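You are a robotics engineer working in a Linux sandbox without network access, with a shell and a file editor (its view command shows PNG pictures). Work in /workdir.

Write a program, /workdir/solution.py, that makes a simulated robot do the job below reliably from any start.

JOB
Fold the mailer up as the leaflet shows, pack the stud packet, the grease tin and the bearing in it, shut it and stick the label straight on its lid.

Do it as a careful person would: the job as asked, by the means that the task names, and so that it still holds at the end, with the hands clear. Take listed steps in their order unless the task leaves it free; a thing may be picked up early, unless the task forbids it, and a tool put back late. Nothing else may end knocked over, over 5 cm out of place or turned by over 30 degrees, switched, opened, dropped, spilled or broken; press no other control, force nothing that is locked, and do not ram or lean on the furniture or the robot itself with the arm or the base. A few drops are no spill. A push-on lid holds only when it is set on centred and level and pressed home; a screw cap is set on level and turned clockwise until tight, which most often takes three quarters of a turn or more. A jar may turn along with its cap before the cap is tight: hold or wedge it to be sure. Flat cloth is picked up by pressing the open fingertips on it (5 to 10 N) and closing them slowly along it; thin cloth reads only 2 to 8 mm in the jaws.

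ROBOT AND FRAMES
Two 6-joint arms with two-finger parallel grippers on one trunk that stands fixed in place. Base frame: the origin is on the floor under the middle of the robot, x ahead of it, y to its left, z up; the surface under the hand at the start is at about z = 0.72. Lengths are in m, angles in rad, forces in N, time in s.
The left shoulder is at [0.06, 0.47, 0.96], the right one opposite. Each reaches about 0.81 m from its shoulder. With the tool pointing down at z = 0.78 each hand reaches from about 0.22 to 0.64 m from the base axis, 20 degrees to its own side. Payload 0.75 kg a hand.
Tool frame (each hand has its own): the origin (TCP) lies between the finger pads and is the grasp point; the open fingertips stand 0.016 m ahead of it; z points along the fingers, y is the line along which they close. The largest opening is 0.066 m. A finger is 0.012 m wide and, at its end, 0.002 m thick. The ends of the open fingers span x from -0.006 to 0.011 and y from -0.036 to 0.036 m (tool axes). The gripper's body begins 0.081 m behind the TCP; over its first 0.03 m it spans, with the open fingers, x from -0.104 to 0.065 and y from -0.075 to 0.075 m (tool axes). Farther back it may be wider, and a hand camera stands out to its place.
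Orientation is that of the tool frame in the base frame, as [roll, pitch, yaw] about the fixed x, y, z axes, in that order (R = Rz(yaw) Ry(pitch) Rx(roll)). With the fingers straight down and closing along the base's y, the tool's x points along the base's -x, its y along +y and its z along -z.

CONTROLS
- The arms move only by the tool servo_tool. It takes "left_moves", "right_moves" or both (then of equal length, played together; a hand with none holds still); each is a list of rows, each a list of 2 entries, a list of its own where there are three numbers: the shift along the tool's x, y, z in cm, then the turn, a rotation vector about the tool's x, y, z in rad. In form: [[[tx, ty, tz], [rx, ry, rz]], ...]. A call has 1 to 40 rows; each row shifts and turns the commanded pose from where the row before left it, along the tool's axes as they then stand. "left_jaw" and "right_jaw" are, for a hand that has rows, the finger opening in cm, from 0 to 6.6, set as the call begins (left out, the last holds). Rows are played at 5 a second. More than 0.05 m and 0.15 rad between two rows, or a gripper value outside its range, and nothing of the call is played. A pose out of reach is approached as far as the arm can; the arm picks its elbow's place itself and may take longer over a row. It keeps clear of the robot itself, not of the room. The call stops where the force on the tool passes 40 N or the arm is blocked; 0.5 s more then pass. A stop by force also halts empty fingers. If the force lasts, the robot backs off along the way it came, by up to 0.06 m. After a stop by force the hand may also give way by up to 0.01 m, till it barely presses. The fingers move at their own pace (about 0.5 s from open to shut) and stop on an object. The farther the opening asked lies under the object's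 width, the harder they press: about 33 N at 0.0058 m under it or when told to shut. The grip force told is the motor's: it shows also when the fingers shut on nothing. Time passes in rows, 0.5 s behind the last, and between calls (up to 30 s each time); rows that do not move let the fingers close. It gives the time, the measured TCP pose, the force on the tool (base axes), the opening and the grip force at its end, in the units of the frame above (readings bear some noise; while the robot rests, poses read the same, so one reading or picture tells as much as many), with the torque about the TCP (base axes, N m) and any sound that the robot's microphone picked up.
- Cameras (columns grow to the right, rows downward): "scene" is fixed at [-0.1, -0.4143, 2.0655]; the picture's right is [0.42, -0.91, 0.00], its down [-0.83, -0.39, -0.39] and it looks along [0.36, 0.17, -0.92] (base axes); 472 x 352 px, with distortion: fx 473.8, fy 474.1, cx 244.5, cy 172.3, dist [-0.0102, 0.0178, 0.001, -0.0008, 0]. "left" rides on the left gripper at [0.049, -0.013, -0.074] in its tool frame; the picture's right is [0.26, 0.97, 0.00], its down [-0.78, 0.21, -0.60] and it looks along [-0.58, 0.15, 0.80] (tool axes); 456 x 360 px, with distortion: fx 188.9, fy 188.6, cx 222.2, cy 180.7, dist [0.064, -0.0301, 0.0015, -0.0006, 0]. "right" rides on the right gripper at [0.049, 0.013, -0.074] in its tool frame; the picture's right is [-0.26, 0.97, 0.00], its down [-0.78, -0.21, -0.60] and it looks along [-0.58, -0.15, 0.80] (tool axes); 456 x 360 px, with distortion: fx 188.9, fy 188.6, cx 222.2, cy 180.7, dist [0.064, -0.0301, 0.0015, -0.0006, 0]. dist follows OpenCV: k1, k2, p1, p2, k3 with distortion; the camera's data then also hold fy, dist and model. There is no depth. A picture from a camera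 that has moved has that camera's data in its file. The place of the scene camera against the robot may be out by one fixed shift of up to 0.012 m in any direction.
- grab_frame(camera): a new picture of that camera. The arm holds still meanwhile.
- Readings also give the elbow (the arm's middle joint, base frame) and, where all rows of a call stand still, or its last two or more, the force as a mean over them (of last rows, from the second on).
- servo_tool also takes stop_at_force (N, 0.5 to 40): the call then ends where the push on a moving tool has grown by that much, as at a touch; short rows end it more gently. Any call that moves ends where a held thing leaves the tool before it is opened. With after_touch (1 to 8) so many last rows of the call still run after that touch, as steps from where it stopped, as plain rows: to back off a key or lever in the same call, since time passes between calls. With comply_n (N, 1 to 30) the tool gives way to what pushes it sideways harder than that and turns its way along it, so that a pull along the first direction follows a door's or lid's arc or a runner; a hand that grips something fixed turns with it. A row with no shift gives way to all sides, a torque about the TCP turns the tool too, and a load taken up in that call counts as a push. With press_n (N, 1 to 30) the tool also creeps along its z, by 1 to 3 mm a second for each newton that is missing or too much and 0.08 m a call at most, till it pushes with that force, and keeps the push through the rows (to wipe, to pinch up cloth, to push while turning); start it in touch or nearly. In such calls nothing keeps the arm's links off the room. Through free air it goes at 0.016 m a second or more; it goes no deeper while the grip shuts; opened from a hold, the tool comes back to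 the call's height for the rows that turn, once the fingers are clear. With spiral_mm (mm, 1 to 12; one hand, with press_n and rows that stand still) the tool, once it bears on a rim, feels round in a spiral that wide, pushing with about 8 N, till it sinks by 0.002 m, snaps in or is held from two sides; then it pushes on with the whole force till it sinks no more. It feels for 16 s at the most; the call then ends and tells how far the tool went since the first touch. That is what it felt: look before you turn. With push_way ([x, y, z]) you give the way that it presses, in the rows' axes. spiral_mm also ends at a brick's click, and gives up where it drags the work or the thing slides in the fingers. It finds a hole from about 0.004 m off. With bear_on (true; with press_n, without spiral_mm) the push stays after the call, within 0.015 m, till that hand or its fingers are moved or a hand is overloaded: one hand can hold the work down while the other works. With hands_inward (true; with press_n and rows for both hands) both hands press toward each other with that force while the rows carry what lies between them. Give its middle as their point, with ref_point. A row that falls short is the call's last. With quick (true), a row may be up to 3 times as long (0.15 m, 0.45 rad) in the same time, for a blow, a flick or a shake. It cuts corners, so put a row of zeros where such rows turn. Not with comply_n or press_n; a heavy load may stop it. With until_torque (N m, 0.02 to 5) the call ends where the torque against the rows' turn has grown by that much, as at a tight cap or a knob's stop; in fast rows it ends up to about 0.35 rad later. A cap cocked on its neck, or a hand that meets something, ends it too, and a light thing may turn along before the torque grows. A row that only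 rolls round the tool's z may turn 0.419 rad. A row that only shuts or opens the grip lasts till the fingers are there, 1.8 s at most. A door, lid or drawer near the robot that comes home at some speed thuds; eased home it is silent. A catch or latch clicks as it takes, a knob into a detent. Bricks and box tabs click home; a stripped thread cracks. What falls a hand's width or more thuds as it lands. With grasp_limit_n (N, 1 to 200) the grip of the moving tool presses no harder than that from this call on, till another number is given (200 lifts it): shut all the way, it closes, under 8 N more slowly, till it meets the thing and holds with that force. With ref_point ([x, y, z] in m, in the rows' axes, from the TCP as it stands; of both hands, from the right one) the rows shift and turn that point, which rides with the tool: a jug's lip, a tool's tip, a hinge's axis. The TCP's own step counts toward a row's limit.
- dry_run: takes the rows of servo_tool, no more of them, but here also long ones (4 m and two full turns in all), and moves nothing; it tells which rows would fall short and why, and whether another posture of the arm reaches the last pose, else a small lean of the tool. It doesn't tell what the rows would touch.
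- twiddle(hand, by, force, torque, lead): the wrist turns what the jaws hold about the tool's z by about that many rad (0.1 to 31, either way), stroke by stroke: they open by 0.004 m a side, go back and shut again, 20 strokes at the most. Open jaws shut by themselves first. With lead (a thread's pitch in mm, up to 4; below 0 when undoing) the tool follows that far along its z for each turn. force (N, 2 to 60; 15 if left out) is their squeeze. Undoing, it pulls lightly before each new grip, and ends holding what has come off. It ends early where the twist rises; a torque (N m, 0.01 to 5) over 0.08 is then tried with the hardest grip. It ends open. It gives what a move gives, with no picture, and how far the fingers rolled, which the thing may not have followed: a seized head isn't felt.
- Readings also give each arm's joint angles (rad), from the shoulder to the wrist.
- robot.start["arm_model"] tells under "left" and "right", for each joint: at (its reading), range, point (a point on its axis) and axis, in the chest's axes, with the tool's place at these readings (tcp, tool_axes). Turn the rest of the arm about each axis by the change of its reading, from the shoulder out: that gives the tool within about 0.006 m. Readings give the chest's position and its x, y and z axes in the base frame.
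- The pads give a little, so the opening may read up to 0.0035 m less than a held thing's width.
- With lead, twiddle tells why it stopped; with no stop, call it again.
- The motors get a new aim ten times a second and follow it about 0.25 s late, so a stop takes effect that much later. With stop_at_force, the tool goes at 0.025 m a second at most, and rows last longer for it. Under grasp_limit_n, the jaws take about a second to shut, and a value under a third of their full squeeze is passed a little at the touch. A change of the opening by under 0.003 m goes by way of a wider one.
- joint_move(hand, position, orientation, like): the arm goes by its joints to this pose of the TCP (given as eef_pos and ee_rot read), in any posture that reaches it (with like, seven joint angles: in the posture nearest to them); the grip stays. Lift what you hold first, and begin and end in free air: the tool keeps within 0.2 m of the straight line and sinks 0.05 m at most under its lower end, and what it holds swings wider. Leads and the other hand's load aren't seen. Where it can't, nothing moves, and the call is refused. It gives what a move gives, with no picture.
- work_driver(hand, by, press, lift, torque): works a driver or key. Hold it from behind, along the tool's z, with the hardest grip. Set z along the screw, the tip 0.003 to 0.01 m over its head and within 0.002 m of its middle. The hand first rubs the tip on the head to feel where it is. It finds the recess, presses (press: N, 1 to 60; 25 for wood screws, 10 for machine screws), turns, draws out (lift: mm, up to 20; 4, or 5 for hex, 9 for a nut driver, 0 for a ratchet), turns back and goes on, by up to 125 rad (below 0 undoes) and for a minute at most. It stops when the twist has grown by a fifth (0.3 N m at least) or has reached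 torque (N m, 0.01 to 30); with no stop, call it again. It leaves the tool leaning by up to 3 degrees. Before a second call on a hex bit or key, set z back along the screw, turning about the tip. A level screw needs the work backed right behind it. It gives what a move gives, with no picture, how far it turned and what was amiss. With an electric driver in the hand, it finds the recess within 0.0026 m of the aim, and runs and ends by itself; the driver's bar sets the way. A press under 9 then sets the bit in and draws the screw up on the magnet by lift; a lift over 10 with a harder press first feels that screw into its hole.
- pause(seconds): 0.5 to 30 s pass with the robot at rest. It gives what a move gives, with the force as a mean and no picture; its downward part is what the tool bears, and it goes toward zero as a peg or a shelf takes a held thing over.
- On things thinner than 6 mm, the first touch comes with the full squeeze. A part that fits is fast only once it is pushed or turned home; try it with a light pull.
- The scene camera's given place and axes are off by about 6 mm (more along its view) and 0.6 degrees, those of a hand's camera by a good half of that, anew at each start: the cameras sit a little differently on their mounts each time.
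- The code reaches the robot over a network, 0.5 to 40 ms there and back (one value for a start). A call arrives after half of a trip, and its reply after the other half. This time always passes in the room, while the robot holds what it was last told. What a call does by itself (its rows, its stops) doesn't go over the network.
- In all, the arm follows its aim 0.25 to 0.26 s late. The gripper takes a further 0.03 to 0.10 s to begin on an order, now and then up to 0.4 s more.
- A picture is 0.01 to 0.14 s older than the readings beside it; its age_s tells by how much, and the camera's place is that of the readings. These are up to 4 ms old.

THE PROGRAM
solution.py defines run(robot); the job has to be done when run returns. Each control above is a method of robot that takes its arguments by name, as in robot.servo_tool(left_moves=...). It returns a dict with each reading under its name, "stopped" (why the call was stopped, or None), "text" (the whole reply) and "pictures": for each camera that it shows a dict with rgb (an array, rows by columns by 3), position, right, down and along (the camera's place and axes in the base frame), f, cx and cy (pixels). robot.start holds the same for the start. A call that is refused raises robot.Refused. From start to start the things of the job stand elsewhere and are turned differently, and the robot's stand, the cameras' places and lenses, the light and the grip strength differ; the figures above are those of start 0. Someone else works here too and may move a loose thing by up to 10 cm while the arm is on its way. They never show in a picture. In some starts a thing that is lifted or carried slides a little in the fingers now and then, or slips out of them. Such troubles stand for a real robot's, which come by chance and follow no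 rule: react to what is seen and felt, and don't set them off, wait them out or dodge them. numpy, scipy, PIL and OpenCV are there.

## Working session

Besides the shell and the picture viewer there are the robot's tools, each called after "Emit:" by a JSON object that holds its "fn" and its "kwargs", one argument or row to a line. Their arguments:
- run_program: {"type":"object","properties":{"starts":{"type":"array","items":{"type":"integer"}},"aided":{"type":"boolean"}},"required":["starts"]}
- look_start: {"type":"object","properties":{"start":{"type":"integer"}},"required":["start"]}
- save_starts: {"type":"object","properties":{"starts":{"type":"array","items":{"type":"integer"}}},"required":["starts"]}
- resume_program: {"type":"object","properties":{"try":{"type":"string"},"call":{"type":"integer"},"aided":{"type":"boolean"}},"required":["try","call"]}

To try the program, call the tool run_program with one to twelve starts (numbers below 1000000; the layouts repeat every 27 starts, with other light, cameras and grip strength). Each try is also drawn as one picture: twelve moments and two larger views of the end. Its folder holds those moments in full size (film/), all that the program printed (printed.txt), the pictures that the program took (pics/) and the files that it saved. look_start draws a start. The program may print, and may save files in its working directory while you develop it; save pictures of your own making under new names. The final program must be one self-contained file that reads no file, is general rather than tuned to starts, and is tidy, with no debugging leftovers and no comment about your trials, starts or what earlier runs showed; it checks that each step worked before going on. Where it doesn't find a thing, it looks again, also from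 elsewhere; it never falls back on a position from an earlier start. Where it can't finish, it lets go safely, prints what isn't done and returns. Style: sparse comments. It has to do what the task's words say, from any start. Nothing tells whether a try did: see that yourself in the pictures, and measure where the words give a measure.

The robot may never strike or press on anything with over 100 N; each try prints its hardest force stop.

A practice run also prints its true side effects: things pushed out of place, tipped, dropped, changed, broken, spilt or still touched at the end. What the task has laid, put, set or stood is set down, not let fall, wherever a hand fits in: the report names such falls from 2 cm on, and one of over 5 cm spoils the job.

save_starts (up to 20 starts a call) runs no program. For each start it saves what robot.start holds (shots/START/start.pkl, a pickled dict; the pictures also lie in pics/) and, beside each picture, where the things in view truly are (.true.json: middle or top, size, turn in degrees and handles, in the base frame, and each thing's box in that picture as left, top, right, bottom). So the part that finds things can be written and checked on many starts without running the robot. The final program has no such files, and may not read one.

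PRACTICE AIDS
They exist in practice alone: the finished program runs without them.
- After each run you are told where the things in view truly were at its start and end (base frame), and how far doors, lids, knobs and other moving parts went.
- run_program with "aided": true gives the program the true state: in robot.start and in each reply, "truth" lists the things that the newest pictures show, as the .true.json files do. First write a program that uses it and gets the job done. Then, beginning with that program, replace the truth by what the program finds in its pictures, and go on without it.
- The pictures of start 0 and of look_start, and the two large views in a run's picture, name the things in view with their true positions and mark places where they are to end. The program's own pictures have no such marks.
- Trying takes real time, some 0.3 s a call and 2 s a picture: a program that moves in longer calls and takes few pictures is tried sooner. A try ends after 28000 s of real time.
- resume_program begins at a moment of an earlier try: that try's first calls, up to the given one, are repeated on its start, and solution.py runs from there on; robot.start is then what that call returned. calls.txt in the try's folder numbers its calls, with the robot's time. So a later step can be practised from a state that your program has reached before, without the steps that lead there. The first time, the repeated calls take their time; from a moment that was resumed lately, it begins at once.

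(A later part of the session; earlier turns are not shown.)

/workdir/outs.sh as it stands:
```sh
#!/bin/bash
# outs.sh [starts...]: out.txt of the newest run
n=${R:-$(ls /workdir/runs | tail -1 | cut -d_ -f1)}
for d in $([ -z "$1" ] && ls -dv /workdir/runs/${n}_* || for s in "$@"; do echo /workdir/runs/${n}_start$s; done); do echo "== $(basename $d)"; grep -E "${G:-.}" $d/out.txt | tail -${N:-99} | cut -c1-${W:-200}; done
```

```bash
cd /workdir && cat src/d_fold.py
```

```text
from c_bench import *

NEAR_STATION = np.array([338.0, 62, -90])


def on_finger(pose, opening, way):
    """The pose that puts one open finger, the one further against way, where the given pose has its tips."""
    across = pose_frame(pose)[:3, 1]
    return shifted(pose, *(across * np.sign(across @ way) * opening / 2))


def unwound(path):
    path = np.array(path)
    path[:, 5] = np.unwrap(path[:, 5], period=360)
    return list(path)


class Folder(Bench):
    def near(self, station, within):
        return np.all(np.abs(self.mailer.place - station) < within)

    def hold(self, arm, pose, press, jaw=0):
        self.go(arm, [raised(pose, 70), raised(pose, 9)], jaw=jaw)
        self.go(arm, [pose, pushing(pose, 0, 0, -press / 2), pushing(pose, 0, 0, -press)], 4)

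    def slide(self):
        """Slide the flat blank toward its station under two fingertips, turning it by 40 degrees at most."""
        start = self.mailer.place
        start[2] = -90 + wrap(start[2] + 90)
        angle = np.clip(-90 - start[2], -40, 40)
        end = self.station if abs(angle) < 40 else np.r_[(400, -10) - 33 * heading(start[2] + angle + 90), start[2] + angle]
        paths = {}
        for arm in self.arms:
            spot = np.r_[(0, 20) - 85 * arm.side * heading(90 - start[2] - angle / 2), 3]
            tips = [carry(flat(*place), spot) for place in np.linspace(start, end, 4)]
            lean_x = np.interp(tips[0][0], (240, 400), (-10, 10))
            lean_y = arm.side * np.interp(arm.side * tips[0][1], (100, 250), (22, 50))
            paths[arm] = [full((*tip, lean_x, lean_y, 0)) for tip in tips]
        self.move({arm: [raised(path[0], 90), raised(path[0], 9)] for arm, path in paths.items()}, jaws=dict.fromkeys(self.arms, 0))
        self.move({arm: [path[0], pushing(path[0], 0, 0, -8)] for arm, path in paths.items()}, 4)
        self.move({arm: [pushing(p, *(3 * unit(path[-1] - path[0])[:2]), -8) for p in path] for arm, path in paths.items()}, 10)
        self.move({arm: [path[-1], raised(path[-1], 60)] for arm, path in paths.items()}, 15)
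        self.mailer.place = end.copy()

    def lay_out(self):
        self.look()
        self.achieve("the blank isn't laid out", self.slide, lambda: self.look() and self.near(self.station, (7, 12, 3)), 9)
        self.calibrate(self.station, 0)

    def pinch_up(self, arm, edge, outward, spin, tilt, gap, squeeze, press, angle):
        """Bend a flat flap up: one finger stands behind its hinge, the other catches its edge, and the hand rolls."""
        out = np.r_[heading(outward), 0]
        pivot = np.r_[edge, 3] + out * (gap - 66)
        level = raised(swung(np.r_[pivot + 33 * out, 0, 0, spin], pivot, out, tilt), 5 * abs(heading(tilt)[1]))

        def rolled(roll, rise, force=0):
            rise += max(0, -3 - 66 * heading(roll)[1])
            return pushing(raised(swung(level, pivot + out * gap / 2, np.cross(out, Z), roll), rise), 0, 0, -force)

        def heights():
            pose = relative(self.mailer.place, arm.pose())
            return np.array([on_finger(pose, 66, way * out * (arm.side, 1, 1))[2] for way in (-1, 1)])

        self.go(arm, [rolled(0, 60), rolled(0, 7)], jaw=66)
        self.go(arm, [rolled(2, 0), rolled(2, 0, 10)], 3)
        inner = heights()[0]
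        self.go(arm, rolled(-7, 0, 10), 3)
        step = heights()[1] - inner
        roll = np.degrees((step + 0.3) / 66)
        for _ in range(3):
            self.go(arm, rolled(roll, 0, press), 3)
            slack = np.diff(heights())[0] - step
            if 0 < slack < 1:
                break
            roll += np.degrees((0.4 - slack) / 66)
        self.grip(arm, 50, squeeze)
        if arm.opening < 54:
            raise Failed("the finger missed the flap's edge")
        self.go(arm, [rolled(roll, -1, press) for roll in np.linspace(0, angle, 8)], 3)
        self.go(arm, rolled(angle, 0, 3), jaw=66, grasp_limit_n=200)
        self.go(arm, [rolled(angle, 30), rolled(0, 60)], 15)

    def start_flap(self, arm, flap, watchers, *pinch):
        def step():
            self.pinch_up(arm, *pinch)
            self.mailer.folds[flap] = 13

        self.achieve(f"the flap {flap} doesn't lift", step, lambda: self.look(flap, arms=watchers) and self.mailer.folds[flap] > 7, 4)

    def push_front(self):
        holder = (30, 42, 4, -40, 0, 90)

        def finger(angle, radius, push, inward=0, drop=0):
            cos, sin = heading(angle)
            return (20, -51.5 - radius * cos, 1.5 + radius * sin - drop, -15, np.interp(angle, (0, 60), (3, 20)), 180,
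                    0, inward * cos + push * sin, push * cos - inward * sin)

        self.hold(self.right, holder, 22)
        self.go(self.left, [(20, -118, z, -15, 3, 180) for z in (70, 10)], jaw=0)
        self.go(self.left, (20, -117, 3, -15, 3, 180), 4)
        for path in ([finger(14, 62, 0, 10, 12), finger(30, 62, 7, 10, 12), finger(45, 62, 7, 6, 12), finger(60, 62, 7, 3, 12)],
                     [finger(angle, 45, 8.4) for angle in range(75, 136, 15)]):
            self.work({self.left: path, self.right: [pushing(holder, 0, -0.7 * p[7], -22) for p in path]}, 8)
        self.wait(10)
        away = [finger(125, 45, 7), finger(110, 45, 5), finger(90, 45, 2), finger(60, 45, 0), (20, -80, 110, -15, 20, 180)]
        self.work({self.left: away, self.right: pushing(holder, 0, 0, -15)}, 15)
        self.go(self.right, [raised(holder, 10), raised(holder, 80)])
        self.mailer.folds["front"] = 83

    def tow(self, station):
        """Draw the mailer to a station by its front wall."""
        cos, sin = heading(self.mailer.folds["front"])
        grasp = (30, -51.5 - 44 * cos, 1.5 + 44 * sin, -15, 0, 180)
        self.go(self.left, [raised(grasp, 60), grasp], 15, 30)
        self.grip(self.left, 0)
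        self.mailer.place = station.copy()
        self.go(self.left, raised(grasp, 1), 12)
        self.grip(self.left, 30)
        self.go(self.left, raised(grasp, 70))

    def carry_back(self):
        """Fold the back wall by carrying the lid over by its wing."""
        left, right = self.arms
        near, far = (65, 8, 4, -45, 0, 90), (185, 0, 4, -20, 0, 0)
        flat_grasp = np.array([110, 176, 1.5, -90, 0, -90])
        arc = unwound([swung(swung(flat_grasp, (77, 0, 1.5), -V, 40 - angle * 7 / 17), (0, 51.5, 1.5), U, angle) for angle in range(0, 146, 5)])
        under = [on_finger((u, 176, z, -50, 0, -90), 24, Z) for u, z in ((134, 10), (134, 3.5), (120, 3.5))]
        self.hold(right, near, 15)
        self.go(left, [(134, 150, 100, -50, 0, 90), (134, 150, 100, -50, 0, -90), under[0]], jaw=24)
        self.go(left, under[1:] + arc[:1], 5)
        self.grip(left, 0, 12)
        if left.opening < 1:
            raise Failed("the wing isn't in the fingers")
        self.go(left, arc[1:20])
        self.go(left, arc[18:7:-1])
        self.go(right, [shifted(near, 5, 0, 11), shifted(near, 85, 0, 56)], 15)
        self.hold(right, far, 22, 66)
        self.go(left, arc[9:25])
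        self.go(left, arc[25:])
        self.wait(10)
        self.go(left, arc[28:14:-1])
        self.grip(left, 40)
        self.mailer.folds.update({"back": 75, "lid": 1, ("wing", -1): 2})
        self.go(left, [shifted(arc[15], 60), (210, 30, 150, -40, 0, 180)])
        self.go(right, [raised(far, 5), raised(far, 60)])

    def raise_walls(self):
        folds = self.mailer.folds
        self.start_flap(self.left, "front", self.arms, (30, -111.5), -90, 180, -10, 3.5, 11, 20, 35)
        self.achieve("the front wall isn't up", self.push_front, lambda: self.look("front") and folds["front"] > 72)
        self.achieve("the mailer can't be drawn nearer", lambda: self.tow(NEAR_STATION), lambda: self.look() and self.near(NEAR_STATION, (9, 15, 4)))
        self.start_flap(self.left, ("wing", -1), self.arms, (128, 168), 0, 90, 20, 6, 8, 15, 32)
        self.achieve("the back wall isn't up", self.carry_back, lambda: self.look("back") and folds["back"] > 62)
        self.achieve("the mailer can't be put back", lambda: self.tow(self.station), lambda: self.look() and self.near(self.station, (9, 12, 4)))

    def sweep_ear(self, arm, wall):
        end = 1 if wall == "back" else -1
        cos, sin = heading(self.mailer.folds[wall])
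        root, inward = np.array([85, end * (51.5 + 22 * cos), 1.5 + 22 * sin]), np.array([0, -end * sin, cos])

        def finger(angle, radius=36, behind=6, force=0):
            along, ahead = (np.array([U, inward]).T @ heading(a) for a in (angle, angle + 90))
            yaw = -end * np.interp(angle, (60, 160), (0, 18))
            return np.r_[root + along * radius - ahead * behind, -58 * heading(yaw), 90 + yaw, ahead * force]

        self.go(arm, [raised(finger(0, 70, 18), 10), finger(0, behind=16)], 20, 0)
        self.go(arm, [finger(0)] + [finger(angle, force=3) for angle in np.linspace(15, 90, 6)], 8)
        self.go(arm, [finger(angle, force=3) for angle in np.linspace(105, 160, 5)], 8)
        self.wait(2)
        self.go(arm, [finger(140, force=2), finger(115, force=1), finger(90, behind=10), finger(70, behind=20), raised(finger(70, behind=60), 10)], 15)
        self.mailer.folds[wall + " ear", arm.side] = 88
        self.mailer.folds[wall] -= 6

    def fold_ears(self, arm, holder):
        ears = {wall: (wall + " ear", arm.side) for wall in ("front", "back")}
        floor = (45, -15, 4, -10, 5, 270)
        above = [shifted(floor, 115, 0, 106), raised(floor, 106)]

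        def unfolded():
            return [wall for wall, ear in ears.items() if self.mailer.folds[ear] < 65]

        def step():
            self.work({holder: above, arm: [(190, -20, 100, -50, 0, 120), (190, -40, 70, -50, 0, 90)]})
            self.hold(holder, floor, 20)
            for wall in unfolded():
                self.sweep_ear(arm, wall)
            self.work({holder: [raised(floor, 6)] + above[::-1], arm: (190, 0, 90, -50, 0, 90)})

        self.achieve("an ear isn't folded in", step, lambda: self.look(*ears.values()) and not unfolded())

    def draw_walls_in(self):
        """Press on the left ears and close on them, which holds the mailer and pulls its walls upright."""
        lean = (-55, 0, 180)
        self.go(self.left, [(160, 0, 105, *lean), (70, 3, 75, *lean)], jaw=66)
        self.go(self.left, [(70, 3, 60, *lean), (70, 3, 60, *lean, 0, 0, -14)], 5)
        for jaw, z in ((52, 56), (38, 52), (26, 48)):
            self.go(self.left, (70, 0, z, *lean, 0, 0, -18), jaw=jaw)
        self.mailer.folds.update(front=87, back=86)

    def roll_side(self, arm):
        """Lift a side with one finger, roll it over the ears and pinch it until its tab clicks home."""
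        def finger(u, z, lean, push_u=0, push_z=0):
            return on_finger((u, -15, z, -lean, np.interp(u, (120, 200), (13, 0)), 270, push_u, 0, push_z), 66, U)

        def lifting(angle, radius, push, inward):
            cos, sin = heading(angle)
            return finger(88.2 + radius * cos, radius * sin - 9.5, np.interp(angle, (6, 30), (0, 8)), -push * sin - inward * cos, push * cos - inward * sin)

        self.go(arm, [finger(224, 70, 0), finger(224, 10, 0)], jaw=66)
        self.go(arm, finger(222, 3, 0), 4)
        lift = [(6, 128, 0, 5), (12, 128, 2, 5), (20, 126, 2, 5), (35, 124, 2, 5), (50, 124, 2, 3), (65, 124, 2, 1), (80, 123, 2, 0)]
        self.go(arm, [lifting(*stage) for stage in lift] + [finger(84, 112, 8, -3), finger(66, 108, 8, -3, -1)], 8)
        self.go(arm, [finger(84, 80, 8, -3, -1), finger(77, 76, 8, -9, -8), finger(72, 68, 4, -5, -14)], 5)
        for stage in ((70, 58, 0, 3, -12), (70, 45, 0, 8, -5), (72, 28, 0, 7, -2)):
            self.go(arm, finger(*stage), 5)
        self.go(arm, (88, -15, 28, 0, 13, 270), 8, 32)
        self.mailer.folds.update({("outer", arm.side): 90, ("top", arm.side): 87, ("inner", arm.side): 93})
        clicks = self.clicks
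        for _ in range(4):
            self.go(arm, (82, -15, 28, 0, 13, 270), 8, 0)
            self.go(arm, (82, -15, 28, -10, 13, 270))
            self.go(arm, (85, -15, 28, 5, 13, 270, 0, 0, -5))
            if self.clicks > clicks:
                return
            self.go(arm, (82, -15, 28, 0, 13, 270), jaw=26)
        raise Failed(f"the {arm.name} side wall hasn't locked")

    def lock_sides(self):
        left, right = self.arms
        pinch = (215, -22), 0, 270, 0, 3.5, 9, 15, 35
        self.start_flap(right, ("inner", 1), self.arms, *pinch)
        self.draw_walls_in()
        self.roll_side(right)
        self.go(right, (84, -15, 28, 0, 13, 270, 0, 0, -10))
        self.go(left, [(70, 0, 54, -55, 0, 180), (80, -10, 85, -55, 0, 180), (170, -20, 100, -40, 0, 180)])
        self.look(arms=[left])
        self.start_flap(left, ("inner", -1), [left], *pinch)
        self.roll_side(left)
        self.both((85, -15, 28, 0, 13, 270), jaw=30)
        self.both([(85, -25, 110, 0, 13, 270), (170, -25, 140, 0, 5, 270)])
        self.look()

    def crease_tuck(self, angle=125):
        grasp = full((40, 63.3, 198.4, -85, 0, 0))
        arc = unwound([swung(grasp, (0, 61.3, 162.4), U, a) for a in np.linspace(0, angle, 13)])
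        self.go(self.right, [(190, 30, 180, -62, 0, 130), shifted(grasp, 140), shifted(grasp, 100)], jaw=40)
        self.go(self.right, grasp, 15)
        self.grip(self.right, 0)
        self.go(self.right, arc[1:])
        self.go(self.right, arc[11:6:-1])
        self.grip(self.right, 24)
        self.go(self.right, [shifted(arc[7], 130), (175, 93, 150, -62, 0, 180)], 15)
        self.mailer.folds["tuck"] = 64

    def fold_flaps(self):
        left, right = self.arms
        wall = (30, -53, 38, -35, 0, 180)

        def jaws(u, v, push_u=0, push_v=0):
            return np.r_[u, v + 33, 110, -62, 0, 180, push_u, push_v, 0]

        come = [raised(jaws(175, 60), 20), jaws(160, 92), jaws(108, 92)]
        sweep = [jaws(108, 62), jaws(107, 42, -1, -4), jaws(103, 27, -3, -4), jaws(94, 20, -5, -3), jaws(79, 20, -6), jaws(60, 28, -5, 2), jaws(46, 33, -3, 2)]
        self.go(left, [shifted(wall, 50, 0, 70), wall], 15, 30)
        self.grip(left, 0)
        self.mailer.place = self.station + (0, 25, 0)
        self.go(left, [raised(wall, 1), pushing(wall, 0, 0, -12)], 12)
        self.look(arms=[right])
        self.crease_tuck()
        self.go(right, come, 20, 66)
        self.go(right, sweep, 8)
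        self.go(right, jaws(40, 18), jaw=16)
        self.go(left, wall)
        self.grip(left, 22)
        self.go(left, [shifted(wall, 35, 0, 40), shifted(wall, 130, 0, 70)])
        self.go(left, come, 20, 66)
        self.go(right, jaws(42, 23), jaw=0)
        self.go(left, sweep, 8)
        self.work({left: jaws(42, 23), right: jaws(42, 18)}, jaws={left: 0, right: 20})
        self.both(jaws(50, 3), 8, 66)
        self.both(raised(jaws(180, 3), 10), 15)
        self.mailer.folds.update({("wing", -1): 90, ("wing", 1): 100})
        self.look("tuck", ("wing", -1), ("wing", 1), views=(FROM_LOW, FROM_FRONT))

    def lower_lid(self):
        """Bring the lid down with one finger while the other steers the tuck in behind the front wall."""
        left = self.left

        def spanning(back, front, lean, force):
            across = unit(back - front)
            up = np.cross(U, across)
            cos, sin = heading(lean)
            along = -(cos * up + sin * U)
            return pushing(frame_pose(frame((back + front) / 2 + 5 * sin * up, np.c_[np.cross(-across, along), -across, along]), 180), *force)

        def contacts(angle, tuck, reach=45.5, hinge_v=53):
            lid = frame((8, hinge_v, 62.4), turn(U * np.radians(angle)))
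            cos, sin = heading(tuck)
            return *carry(lid, [(0, 1.5, reach), (0, 1.5 * cos - 33 * sin, 100.3 + 33 * cos + 1.5 * sin)]), lid[:3, :3]

        def roof(angle, tuck, down=0, forward=0, *where):
            back, front, axes = contacts(angle, tuck, *where)
            return spanning(back, front, np.interp(angle, (0, 40), (62, 50)), axes @ (0, -forward, -down))

        def palm(angle, force):
            back = contacts(angle, 0)[0]
            return spanning(back, back - 66 * np.r_[0, heading(-10)], 50, (0, 0, -force))

        over = shifted(roof(-5, 62, 0, 0, 59), 0, 19.5, 16.4)
        self.go(left, [shifted(over, 150), over], jaw=66)
        self.go(left, [roof(-4, 62, 0, 0, 59, 56), roof(-2, 75, 5, 0, 52), roof(0, 90, 7)], 4)
        self.go(left, roof(5, 115, 9, 1.5), 4, 53)
        for angles in ((15, 25), (35, 45), (55,), (62,), (68,)):
            self.go(left, [roof(a, 115, np.interp(a, (10, 60), (10, 3)), np.interp(a, (10, 60), (2, 5))) for a in angles], 6)
        self.go(left, palm(70, 10), 3, 66)
        for angle, force in ((80, 12), (90, 15), (90, 25)):
            self.go(left, palm(angle, force), 3)
        self.go(left, [palm(90, 0), raised(palm(90, 0), 20)], 3)
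        self.go(left, shifted(palm(90, 0), 130, 0, 80))
        self.mailer.folds.update({"lid": 91, "tuck": 88, ("wing", -1): 90, ("wing", 1): 90})

    def shut(self):
        self.achieve("the lid doesn't stay shut", self.lower_lid, lambda: self.look("lid", views=[FROM_LOW]) and self.mailer.folds["lid"] > 85)
```

```bash
cd /workdir && cat src/e_pack.py src/f_label.py src/g_job.py dev1.py
```

```text
from d_fold import *

WIDTHS = {"grease tin": 45, "bearing": 42, "stud packet": 36}
THING_VIEWS = [(270, 70, 205), (430, 70, 205), (430, 250, 205), (270, 250, 205), (480, 380, 190), (350, 160, 190), (250, 350, 190),
               (430, -100, 205), (270, -100, 205)]
PARKING = [(582, 250), (582, 315), (582, 380)]
RELAYS = [(x, y) for x in (330, 400) for y in (10, 80)]


def bounds(x, y):
    """Points on the wall and on the part of the table that is someone else's; both lie beyond a thing at x, y."""
    wall, line = max(WALL_X, x + 28), max(350, y + 50 if x < 520 else 0)
    blocks = ([wall], range(-300, 481, 15), 260), (range(500, 650, 15), [480], 260), (range(200, 490, 12), np.arange(line, 440, 12), 60)
    return np.vstack([grid(xs, ys, z).reshape(-1, 3) for xs, ys, top in blocks for z in range(15, top, 20)])


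def footprint(name):
    if name == "stud packet":
        return grid(np.linspace(-35, 35, 11), np.linspace(-18, 18, 6), 14).reshape(-1, 3)
    return np.array([(*(radius * heading(angle)), 14) for radius in (8, 15, 22) for angle in range(0, 360, 15)])


class Packer(Bench):
    def obstacles(self, name):
        card = np.vstack([carry(a, panel.points) for a, panel in zip(self.mailer.frames(), PANELS.values())])
        others = [carry(flat(*self.things[other]), footprint(other)) for other in WIDTHS if other != name]
        return np.vstack([STAND, bounds(*self.things[name][:2]), card[card[:, 2] > 10], *others])

    def stances(self, arm, point, leans, obstacles, z=5, opening=66):
        """Poses of the hand round a point on the table, each with the cost of its being cramped and its lean."""
        away = bearing(point - arm.points[1, :2])
        for spin in away + np.arange(-140, 141, 10):
            for lean in leans:
                pose = full((*point, z, *(lean * heading(spin)), spin))
                if np.linalg.norm(backed(pose, 216)[:3] - arm.points[1]) < 594:
                    room = min(clearance(backed(pose, by), obstacles, opening) for by in (0, 40))
                    if room > -3:
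                        yield 4 * max(12 - room, 0), lean, pose

    def feasible(self, arm, path, obstacles, opening=66):
        try:
            return all(q[4] > 0.19 and clearance(pose, obstacles, opening) > -3 for pose, q in self.plan({arm: poses(path)}, 30)[arm][2:])
        except Failed:
            return False

    def choose_grasp(self, name, leans):
        x, y, yaw = self.things[name]
        obstacles, options = self.obstacles(name), []
        for arm in self.arms:
            for cost, lean, pose in self.stances(arm, (x, y), leans, obstacles):
                askew = abs(wrap(pose[5] - yaw, 180)) * (name == "stud packet")
                if askew < 28:
                    options.append((cost + askew + abs(lean - leans[0]) + abs(pose[5] - arm.aim[5]) / 15 + 80 * (arm is self.right), arm, lean, pose))
        for _, arm, lean, pose in sorted(options, key=lambda option: option[0]):
            if self.feasible(arm, self.route(arm, backed(pose, 90)) + [pose], obstacles):
                return arm, lean, pose
        return None

    def rake(self, name):
        """Draw a thing that can't be grasped toward the open table under the shut fingertips."""
        way = unit((400, 0.7 * self.things[name][1] - 30) - self.things[name][:2])
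        point, obstacles = self.things[name][:2] + 8 * way, self.obstacles(name)
        options = [(cost + lean, arm, pose, easing) for arm in self.arms for easing in (0.3, 0.2, 0)
                   for cost, lean, pose in self.stances(arm, point, range(0, 60, 4), obstacles, 16, 0)]
        for _, arm, pose, easing in sorted(options, key=lambda option: option[0]):
            end = shifted(pose, *(65 * way), 0, *(-easing * pose[3:5]))
            if self.feasible(arm, self.route(arm, raised(end, 60)) + [raised(pose, 15), pose, end], obstacles, 0):
                self.travel(arm, raised(end, 60), 0)
                self.move({arm: [raised(pose, 15), pose, pushing(pose, 0, 0, -8), pushing(end, *(3 * way), -8), end, raised(end, 60)]}, 6)
                self.things[name] = self.things[name] + (*(65 * way), 0)
                return
        raise Failed(f"the {name} can't be reached")

    def holding(self, arm, name):
        return -8 < arm.opening - WIDTHS[name] < 4

    def pick(self, name, leans):
        """Grasp a thing where it is seen from close above. Tells the hand and its lean."""
        for _ in range(7):
            choice = self.choose_grasp(name, leans)
            if not choice:
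                self.rake(name)
                continue
            arm, lean, grasp = choice
            before = self.things[name]
            self.travel(arm, backed(grasp, 90))
            if name not in self.glance(arm):
                self.survey([name], THING_VIEWS, (-300, 450))
            elif np.abs(wrap(self.things[name] - before)).max() < 9:
                grasp[:2] = self.things[name][:2]
                self.move({arm: [backed(grasp, 40), grasp]}, 15)
                self.grip(arm, 0)
                if not self.holding(arm, name):
                    raise Failed(f"the {name} isn't in the fingers")
                return arm, lean
        raise Failed(f"the {name} isn't where it was seen")

    def glance(self, arm):
        shot, = self.shoot(arm)
        return [name for name in WIDTHS if self.notice_again(shot, name)]

    def free_spots(self, name, spots):
        return [spot for spot in spots if all(np.linalg.norm(self.things[other][:2] - spot) > 58 for other in WIDTHS if other != name)]

    def strays(self):
        """The things that lie in the way, those nearest to the parking spots first."""
        names = [name for name in WIDTHS if self.things[name][0] < 570 or self.things[name][1] < 235]
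        return sorted(names, key=lambda name: np.linalg.norm(PARKING - self.things[name][:2], axis=1).min())

    def park(self, name):
        arm, lean = self.pick(name, (0, -15, -30, 12, 22, 30, 38, 45))
        obstacles, start, options = self.obstacles(name), raised(arm.aim, 25), []
        for spot in self.free_spots(name, PARKING if arm is self.left else RELAYS):
            for cost, _, pose in self.stances(arm, spot, [lean], obstacles):
                cost += abs(pose[5] - start[5]) / 15 + max(lean - abs(pose[5] + 20) / 2, 0)
                options.append((cost + (abs(wrap(pose[5] - 30, 180)) / 3 - pose[1] / 10) * (name == "stud packet"), pose))
        for _, pose in sorted(options, key=lambda option: option[0]):
            gate = (520, 270) if arm is self.left else pose[:2]
            path = [start, np.r_[gate, raised(pose, 25)[2:]], raised(pose, 25), raised(pose, 1)]
            away = [backed(pose, 90), (gate[0], pose[1], 125, 0, 0, pose[5])]
            if self.feasible(arm, path + away, obstacles):
                self.move({arm: path}, 18)
                self.grip(arm, 66)
                self.things[name] = pose[[0, 1, 5]]
                self.move({arm: away})
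                if name not in self.glance(arm):
                    raise Failed(f"the {name} isn't where it was put")
                return
        raise Failed(f"there is no room to put the {name} aside")

    def clear_table(self):
        self.survey(WIDTHS, THING_VIEWS, (-300, 450))
        for _ in range(12):
            if not self.strays():
                return
            try:
                self.park(self.strays()[0])
            except Failed:
                self.recover()
                self.survey(WIDTHS, THING_VIEWS, (-300, 450))
        raise Failed("there is no room to fold the mailer")

    def put_in(self, name):
        """Set a thing down in the mailer, clear of where the wings and the tuck will come down."""
        arm, _ = self.pick(name, (-8, 0, -15, 8))
        upright = (0, 8, 270)
        u, v, entry = {"grease tin": (-22, -2, -20), "bearing": (-10, -23, -20), "stud packet": (29, -2, -11)}[name]
        way = [(170, -42, 90, 0, 28, 270), (u, -42, 90, 0, 28, 270), (u, entry - 3, 88, 0, 30, 270), (u, entry, 52, 0, 28, 270),
               (u, min(v, entry + 4), 32, 0, 18, 270)]
        x, y = arm.aim[:2]
        low = [raised(arm.aim, 25), (max(x - 30, 340), min(y, self.mailer.place[1] + 230), *raised(arm.aim, 25)[2:])]
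        self.move({arm: low}, 18)
        self.go(arm, [(225, 60, 30, 0, 0, 250), (190, -30, 30, *upright)] + way + [(u, v, 10, *upright)], 16)
        if name == "bearing":
            u, v = -22, -19
            self.go(arm, (u, v, 10, *upright))
        self.grip(arm, WIDTHS[name] + 6)
        if name == "grease tin":
            self.go(arm, [(u, v, 28, *upright), (u, -34, 28, *upright)], 10)
            self.go(arm, [(u, -34, 10, *upright), (u, 7, 10, 0, 14, 270), (u, -10, 12, *upright)], 8, 24)
        self.go(arm, [(u, min(v, -5), 24, *upright)] + way[:0:-1], 15)

    def packed(self, name):
        self.travel(self.left, placed(self.mailer.place, mirrored((0, -50, 110, 0, 25, 270))))
        shot, = self.shoot(self.left)
        self.go(self.left, (170, -50, 140, 0, 20, 270))
        score, place = spot(shot, name, (-66, 66), (-36, 36), flat(*self.mailer.place) @ frame(19 * Z))
        if score > 0.65:
            self.things[name] = placed(self.mailer.place, (*place[:2], 0, 0, 0, place[2]))[[0, 1, 5]]
        self.look()
        return score > 0.65

    def pack(self):
        for name in WIDTHS:
            self.achieve(f"the {name} isn't packed", lambda: self.put_in(name), lambda: self.packed(name), 5)
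from e_pack import *

LABEL_VIEWS = [(270, -400, 260), (270, -500, 260), (350, -330, 230), (350, -560, 230), (230, -450, 220)]
LABEL_U, LABEL_V, LID_Z = 20, -1, 62
PINCH = np.array([16, -29, 1.0])


class Labeller(Bench):
    def find_label(self):
        self.survey(["label"], LABEL_VIEWS, (-680, -200))

    def measure_label(self):
        """The height of the label on the feeder, with its place seen from close above."""
        for _ in range(4):
            before = self.things["label"]
            self.travel(self.right, placed(before, (0, -10, 150, 0, 0, 90)))
            shot, = self.shoot(self.right)
            if not self.notice_again(shot, "label"):
                self.find_label()
                continue
            self.things["label"], height, share = fit_label(shot, self.things["label"], frame(HEIGHTS["label"] * Z))
            if share > 0.6 and np.abs(self.things["label"] - before).max() < 20:
                return HEIGHTS["label"] + height
        raise Failed("the label wasn't seen clearly")

    def label_grasp(self, height):
        """A pinch on the label's free corner, from the side, swung over the feeder as far as the robot's stand demands."""
        square = full((*PINCH, -50, 0, 90))
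        for angle in range(0, 46, 5):
            grasp = swung(square, PINCH, pose_frame(square)[:3, 1], angle)
            if min(clearance(placed(self.things["label"], shifted(grasp, u, 0, height)), STAND, 16) for u in (0, 22)) > 6:
                break
        return grasp

    def peel(self):
        right, height = self.right, self.measure_label()
        grasp, place = self.label_grasp(height), self.things["label"]
        pinch = raised(grasp, height)
        self.go(right, [shifted(pinch, 25, 0, 70), shifted(pinch, 22)], 12, 16, place=place)
        self.settle(right, 1)
        self.go(right, pinch, 4, place=place)
        self.grip(right, 0)
        self.go(right, raised(pinch, 15), 2, place=place)
        self.go(right, [shifted(pinch, 0, 8, 40), shifted(pinch, 0, 10, 80)], 3.5, place=place)
        return grasp

    def label_on(self, plane):
        """The place of the peeled label on a plane in the mailer's axes, by the left camera."""
        shot, = self.shoot(self.left)
        plane = flat(*self.mailer.place) @ plane
        score, place = spot(shot, "peeled label", (-30, 30), (-30, 30), plane)
        return fit_label(shot, place, plane)[0] if score > 0.5 else None

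    def lay_label(self):
        left, right = self.arms
        laying = shifted(swung(self.peel(), PINCH, V, 20), LABEL_U - 1, LABEL_V, LID_Z - 1)
        self.go(right, shifted(laying, 170, 0, 110), 15)
        self.work({right: [raised(laying, 60), raised(laying, 24)], left: (60, 0, 130, -6, 0, 180)}, 12)
        self.settle(right, 1)
        if self.label_on(frame((LABEL_U, LABEL_V, LID_Z + 15), turn(-V * np.radians(24)))) is None:
            raise Failed("the label isn't in the fingers")
        pin = full((18 - LABEL_U, LABEL_V, LID_Z, -25, 0, 180))
        self.go(right, raised(laying, 8), 2)
        self.go(left, raised(pin, 30), jaw=0)
        self.go(left, [pin, pushing(pin, 0, 0, -5)], 4)
        self.go(right, raised(laying, 11), jaw=8)
        self.go(right, shifted(laying, 25, 0, 11), 2)
        self.go(right, [shifted(laying, 50, 0, 40), shifted(laying, 150, 0, 90)])
        self.go(left, raised(pin, 15), 5)

    def press_label(self):
        for u in (-17, 0, 17):
            dab = full((-LABEL_U - u, LABEL_V, LID_Z, -12, 0, 180))
            for opening in (0, 32, 62):
                self.go(self.left, raised(dab, 14), jaw=opening)
                self.go(self.left, [dab] + [pushing(dab, 0, 0, -8)] * 5 + [dab, raised(dab, 14)], 5)

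    def label_error(self):
        self.travel(self.left, placed(self.mailer.place, mirrored((10, 0, 140, -12, 0, 180))))
        return self.label_on(frame((LABEL_U, LABEL_V, LID_Z)))

    def label(self):
        self.achieve("the label isn't on the lid", self.lay_label, lambda: self.label_error() is not None)
        self.press_label()
        error = self.label_error()
        if error is None or np.any(np.abs(error) > (10, 10, 5)):
            raise Failed("the label isn't straight on the lid")
from f_label import *


class Job(Folder, Packer, Labeller):
    def prepare(self):
        self.begin()
        self.find_label()
        feeder = carry(flat(*self.things["label"]), (0, 45, 0))
        self.station[1] = np.clip(feeder[1] + 420, 25, 80)
        self.clear_table()
        self.lay_out()

    def fold(self):
        self.raise_walls()
        self.fold_ears(self.right, self.left)
        self.fold_ears(self.left, self.right)
        self.lock_sides()
        self.fold_flaps()


def run(robot):
    job = Job(robot)
    steps = {"making room": job.prepare, "folding": job.fold, "packing": job.pack, "shutting": job.shut, "labelling": job.label}
    try:
        for name in list(steps):
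            steps[name]()
            del steps[name]
    except Failed as reason:
        print(f"Not done: {', '.join(steps)} ({reason}).")
        job.recover()
    with suppress(Failed):
        job.both(raised(WATCH, 50), jaw=66, place=job.station)
"""dev harness: logging, truth comparison and checkpoints around the real classes"""
import sys,pickle,re,os,glob,json,traceback,time,importlib,copy; sys.path.insert(0,'/workdir/src')
TOP=sorted(glob.glob('/workdir/src/[a-z]_*.py'))[-1].split('/')[-1][:-3]
globals().update(vars(importlib.import_module(TOP))|{'__name__':'dev1'})
np.set_printoptions(suppress=True,precision=1,linewidth=200)
def f(v,d=0): return '('+' '.join(f'{x:z.{d}f}' for x in v)+')'
NAMES={'front':'front wall','back':'back wall','lid':'lid','tuck':'tuck flap'}
for s_,w_ in ((1,'right'),(-1,'left')):
    for k_,n_ in (('front ear','front ear'),('back ear','back ear'),('wing','lid wing'),('outer','outer wall'),('top','wall top'),('inner','inner wall')): NAMES[k_,s_]=w_+' '+n_
short=lambda n:''.join(w[0] for w in n.split())
Base=globals().get('Job',Folder)
class Tap:
    def __init__(s,robot): s.r=robot; s.start=robot.start; s.Refused=robot.Refused; s.n=0; s.T={}; s.new={}; s.note(robot.start)
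    def note(s,r): s.new={t['name']:t for t in r.get('truth',[])}; s.T.update(s.new); [t.update(n=s.n) for t in s.new.values()]
    def __getattr__(s,k):
        def call(**a):
            s.n+=1; r=getattr(s.r,k)(**a); s.note(r); return r
        return call
class Dev(Base):
    G=np.zeros(2); cheat=False
    def __init__(s,robot):
        sys.stdout=open('out.txt','w',buffering=1); s.log=open('log.txt','w',buffering=1); s.shown={}; tap=Tap(robot)
        if robot.start['time']<.5: super().__init__(tap)
        s.robot=tap
    def save(s,name):
        d={k:v for k,v in vars(s).items() if k not in ('robot','log','reply','last')}
        for sh,*_ in s.sightings: sh.rgb=sh.card=None
        print('ck',s.robot.n,name,file=s.log)
        pickle.dump((d,s.robot.n,s.robot.T),open(f'ck_{s.robot.n:04d}_{name}.pkl','wb'))
    def load(s,run,call):
        d,s.robot.n,T=pickle.load(open(glob.glob(f'/workdir/runs/{run}*/ck_{call:04d}_*.pkl')[0],'rb')); vars(s).update(d); s.reply=s.robot.start; s.robot.T={**T,**s.robot.T}; s.shown={}
    def say(s,*a): print(*a); print(*a,file=s.log)
    def true(s,n):
        t=s.robot.T.get(n); return np.r_[np.array(t['centre'][:2])*1000+s.G,t['yaw']] if t else np.full(3,np.nan)
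    def changes(s):
        o=[]
        if 'mailer' in s.robot.new:
            d=relative(s.mailer.place,np.r_[s.true('mailer')[:2],0,0,0,s.true('mailer')[2]])[[0,1,5]]; d[2]=wrap(d[2]); t=s.robot.T['mailer']['tilt']; o.append('M'+f(d)+(f't{t}' if t else ''))
        for n,t in sorted(s.robot.new.items()):
            if 'now' in t and n.startswith('mailer') and abs(t['now']-s.shown.get(n,0))>1.5: s.shown[n]=t['now']; o.append(short(n[7:])+f"={t['now']:.0f}")
        return ' '.join(o)
    def call(s,control,**k):
        r=super().call(control,**k); B=s.mailer.place
        print(f"#{s.robot.n}",*[f"{a.name[0].upper()}{f(relative(B,a.aim)[:3])} e{f((relative(B,a.pose())-relative(B,a.aim))[:3])} F{f(a.force@flat(*B)[:3,:3])}"+(f" o{a.opening:.0f}" if .5<a.opening<65 else '') for a in s.arms if a.name+'_moves' in k],s.changes(),r.get('heard') or '',file=s.log)
        if r['stopped'] or 'short' in r['text']: s.say(f'  !#{s.robot.n}',(r['stopped'] or r['text'][r['text'].find('short')-60:])[:150])
        return r
    def adjust(s,sg):
        r=super().adjust(sg); n=len(sg)*6; print('  adjust',len(sg),'rms',round(float(np.sqrt(np.mean(r[:n]**2))),2),'prior',round(float(np.sqrt(np.mean(r[n:]**2))),2),s.changes(),file=s.log); return r
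    def calibrate(s,*a):
        super().calibrate(*a); s.G=np.nan_to_num(s.G+(s.mailer.place-s.true('mailer'))[:2]); s.say('cal',f(s.mailer.place,1),'gauge',f(s.G,1))
    def shoot(s,*a):
        r=super().shoot(*a); s.last=getattr(s,'last',[])[-5:]+r; return r
    def dump(s,kind,n,*extra):
        S=[copy.copy(x) for x in s.last[-n:]]
        for x in S: x.given=x.camera(); x.arm=None; x.rgb=np.float16(x.rgb); x.card=np.int8(x.card)
        pickle.dump((S,s.robot.T,set(s.robot.new),s.G,*extra),open(f'{kind}_{s.robot.n:04d}.pkl','wb'))
    def look(s,*h,**k):
        before=copy.deepcopy(s.mailer); m=s.mailer; SH.clear(); n0=s.robot.n
        try: r=super().look(*h,**k)
        except Failed:
            if not s.cheat: raise
            r=s.last
        finally:
            s.dump('look',len(k.get('arms') or s.arms)*(1+len(k.get('views',()))),before,h); T={n:t['now'] if (t:=s.robot.T.get('mailer '+w)) and t['n']>n0+1 else np.nan for n,w in NAMES.items()}; old=getattr(s,'told',dict.fromkeys(T,0)); s.told={n:m.folds[n] if np.isnan(T[n]) else T[n] for n in T}
            s.say(f'look#{s.robot.n} t{s.reply["time"]:.0f}',f(SH,2),f(m.place),'e'+f(wrap(m.place-s.true('mailer'))),*[f'{short(NAMES[n])} {s.told[n]:.0f}'+'?'*int(np.isnan(T[n]))+(f'/{m.folds[n]:.0f}' if abs(T[n]-m.folds[n])>3 else '') for n in T if n in h or abs(T[n]-m.folds[n])>7 or abs(s.told[n]-old[n])>4])
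        if s.cheat:
            m.folds.update({n:a for n,a in T.items() if abs(a-m.folds[n])>4})
            if np.abs(wrap(m.place-s.true('mailer'))).max()>3: m.place=s.true('mailer')
        s.save('look'); return r
    def notice(s,shot,name,*a):
        r=super().notice(shot,name,*a)
        if r:
            e=wrap(s.things[name]-s.true(name))[:3 if name in YAWS else 2]; print('notice',name,f(s.things[name]),f(e),file=s.log)
            if np.abs(e).max()>15: s.say('  notice',name,f(s.things[name]),'e',f(e))
        return r
    def rel(s,n):
        t=s.robot.T.get(n)
        return n[:2]+f(relative(s.true('mailer'),np.r_[s.true(n)[:2],t['centre'][2]*1000-720,0,0,t['yaw']])[[0,1,2,5]])+(f"t{t['tilt']}" if t['tilt'] else '') if t else ''
    def packed(s,n):
        r=super().packed(n); s.say('  packed',n,r,*[s.rel(k) for k in WIDTHS]); return r
    def label_on(s,p):
        r=super().label_on(p); s.dump('label',1,p,s.mailer); s.say(f'label#{s.robot.n}',r,s.rel('label'),s.robot.T.get('label',{}).get('foot_top_z','')); return r
    def park(s,n):
        super().park(n); s.say(f'  parked#{s.robot.n}',n,f(s.things[n])); s.save('park')
    def recover(s):
        e=sys.exc_info()[1]; s.say(f'RECOVER#{s.robot.n}',repr(e)[:150],[x.name+':'+str(x.lineno) for x in traceback.extract_tb(e.__traceback__) if x.name not in ('go','work','move','achieve','<lambda>')] if e else ''); super().recover()
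SH=[]
def _spy(cls,name,fn):
    old=getattr(cls,name)
    def new(*a,**k): r=old(*a,**k); fn(r); return r
    setattr(cls,name,new)
_spy(Mailer,'fit',SH.append)
def guarded(fn):
    def run(robot):
        g=Dev(robot)
        try: fn(g)
        except Exception as e: g.say('EXC',repr(e),[(x.name,x.lineno) for x in traceback.extract_tb(e.__traceback__)][1:])
    return run
```

```bash
cd /workdir; ./outs.sh 0 1 20 3
```

```text
== 062_start0
cal (301.0 -115.9 -80.8) gauge (0.0 -1.9)
  parked#51 grease tin (582 250 0)
  parked#62 bearing (582 380 0)
  parked#72 stud packet (580 315 224)
look#76 t124 (0.94) (301 -116 -81) e(0 0 0)
look#84 t140 (0.98) (379 15 -88) e(0 -1 0)
cal (377.5 15.3 -88.2) gauge (-1.5 -2.7)
look#128 t203 (0.95) (381 14 -88) e(0 1 0) fw 10?
look#141 t237 (0.87) (381 14 -89) e(0 0 0) fw 86?
look#150 t250 (0.88) (334 64 -90) e(0 0 0)
look#162 t272 (0.88) (336 60 -90) e(1 0 0) llw 14?
look#184 t354 (0.86) (334 60 -90) e(0 1 0) bw 74? llw 2
look#193 t366 (0.88) (380 24 -90) e(1 0 0)
look#211 t406 (0.93) (380 27 -90) e(0 2 0) fw 76? bw 64? rfe 87 rbe 87/97
look#229 t448 (0.95) (378 23 -90) e(0 0 0) fw 72? rbe 87/95 lfe 93/98 lbe 90/98 llw -3
look#241 t471 (0.96) (377 27 -90) e(0 -1 -1) riw 10
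look#262 t508 (0.91) (381 18 -89) e(0 -1 0) fw 91 bw 89 row 90/95 rwt 80/87 riw 100/93 lbe 94?
look#273 t530 (0.91) (381 19 -89) e(0 0 0) liw 13?
look#290 t561 (0.94) (380 21 -91) e(0 0 0) lfe 90/96 low 90 lwt 84 liw 95
look#296 t569 (0.85) (377 52 -91) e(-2 3 0) rbe 94? rwt 87?
look#327 t631 (0.90) (379 32 -89) e(0 0 0) tf 62 rbe 89/93 rlw 102/106 rwt 81/85 llw 89
look#348 t676 (0.91) (377 29 -91) e(-1 0 0) lfe 95?
  packed grease tin True gr(26 28 11 9) be(-357 197 8 254) st(-290 198 8 -45)
look#367 t715 (0.87) (375 22 -92) e(0 -1 -1)
  packed bearing True gr(26 28 11 9) be(15 -17 11 191) st(-298 200 8 -45)
look#385 t754 (0.78) (374 21 -91) e(0 -1 0) llw 89/81
  packed stud packet True gr(25 28 11 9) be(21 -17 11 190) st(-28 0 11 -85)
look#407 t787 (0.97) (373 20 -90) e(-1 -1 0) bw 92? l 88? tf 84? rlw 102/90 lfe 89/95
label#425 [ 3.4 -0.4 -0.4] la(24 -2 79 -1)t24 [0.787, 0.812]
label#436 [ 0.6  2.  -0.9] la(22 1 62 0)t3 [0.78, 0.784]
label#457 [ 0.9  2.3 -0.9] la(22 1 62 0)t3 [0.78, 0.784]
look#461 t883 (0.98) (372 21 -90) e(0 0 0) rlw 90? rwt 86/79 lwt 84/76
DONE
== 062_start1
cal (421.5 -127.9 -217.0) gauge (-1.5 -8.9)
RECOVER#44 Failed("the left hand can't reach [540. 128.  18.   0.   0.  34.]") ['clear_table:137', 'park:84', 'park:111', 'pick:91', 'plan:268']
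EXC Failed("the left hand can't reach [508. 122. 151.   0.   0.  31.]") [('run', 5), ('prepare', 10), ('clear_table', 140), ('survey', 130), ('travel', 146), ('move', 275), ('plan', 268)]
== 062_start20
cal (311.3 -94.3 -106.2) gauge (-0.7 -1.3)
EXC Failed("the grease tin wasn't found") [('run', 5), ('prepare', 10), ('clear_table', 132), ('survey', 135)]
== 062_start3
cal (330.4 -150.5 -88.2) gauge (0.4 1.5)
  parked#51 grease tin (580 314 0)
RECOVER#54 Failed("the left hand can't reach [471.  44.   5.   0.   0.  54.]") ['clear_table:137', 'park:84', 'park:111', 'pick:91', 'plan:268']
RECOVER#66 Failed("the left hand can't reach [471.  44.   5.   0.   0.  44.]") ['clear_table:137', 'park:84', 'park:111', 'pick:91', 'plan:268']
RECOVER#78 Failed("the left hand can't reach [471.  44.   5.   0.   0.  44.]") ['clear_table:137', 'park:84', 'park:111', 'pick:91', 'plan:268']
RECOVER#90 Failed("the left hand can't reach [471.  44.   5.   0.   0.  44.]") ['clear_table:137', 'park:84', 'park:111', 'pick:91', 'plan:268']
RECOVER#102 Failed("the left hand can't reach [471.  44.   5.   0.   0.  44.]") ['clear_table:137', 'park:84', 'park:111', 'pick:91', 'plan:268']
RECOVER#114 Failed("the left hand can't reach [471.  44.   5.   0.   0.  44.]") ['clear_table:137', 'park:84', 'park:111', 'pick:91', 'plan:268']
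RECOVER#126 Failed("the left hand can't reach [471.  44.   5.   0.   0.  44.]") ['clear_table:137', 'park:84', 'park:111', 'pick:91', 'plan:268']
RECOVER#138 Failed("the left hand can't reach [471.  44.   5.   0.   0.  44.]") ['clear_table:137', 'park:84', 'park:111', 'pick:91', 'plan:268']
RECOVER#150 Failed("the left hand can't reach [471.  44.   5.   0.   0.  44.]") ['clear_table:137', 'park:84', 'park:111', 'pick:91', 'plan:268']
RECOVER#162 Failed("the left hand can't reach [471.  44.   5.   0.   0.  44.]") ['clear_table:137', 'park:84', 'park:111', 'pick:91', 'plan:268']
RECOVER#174 Failed("the left hand can't reach [471.  44.   5.   0.   0.  44.]") ['clear_table:137', 'park:84', 'park:111', 'pick:91', 'plan:268']
EXC Failed('there is no room to fold the mailer') [('run', 5), ('prepare', 10), ('clear_table', 141)]
```

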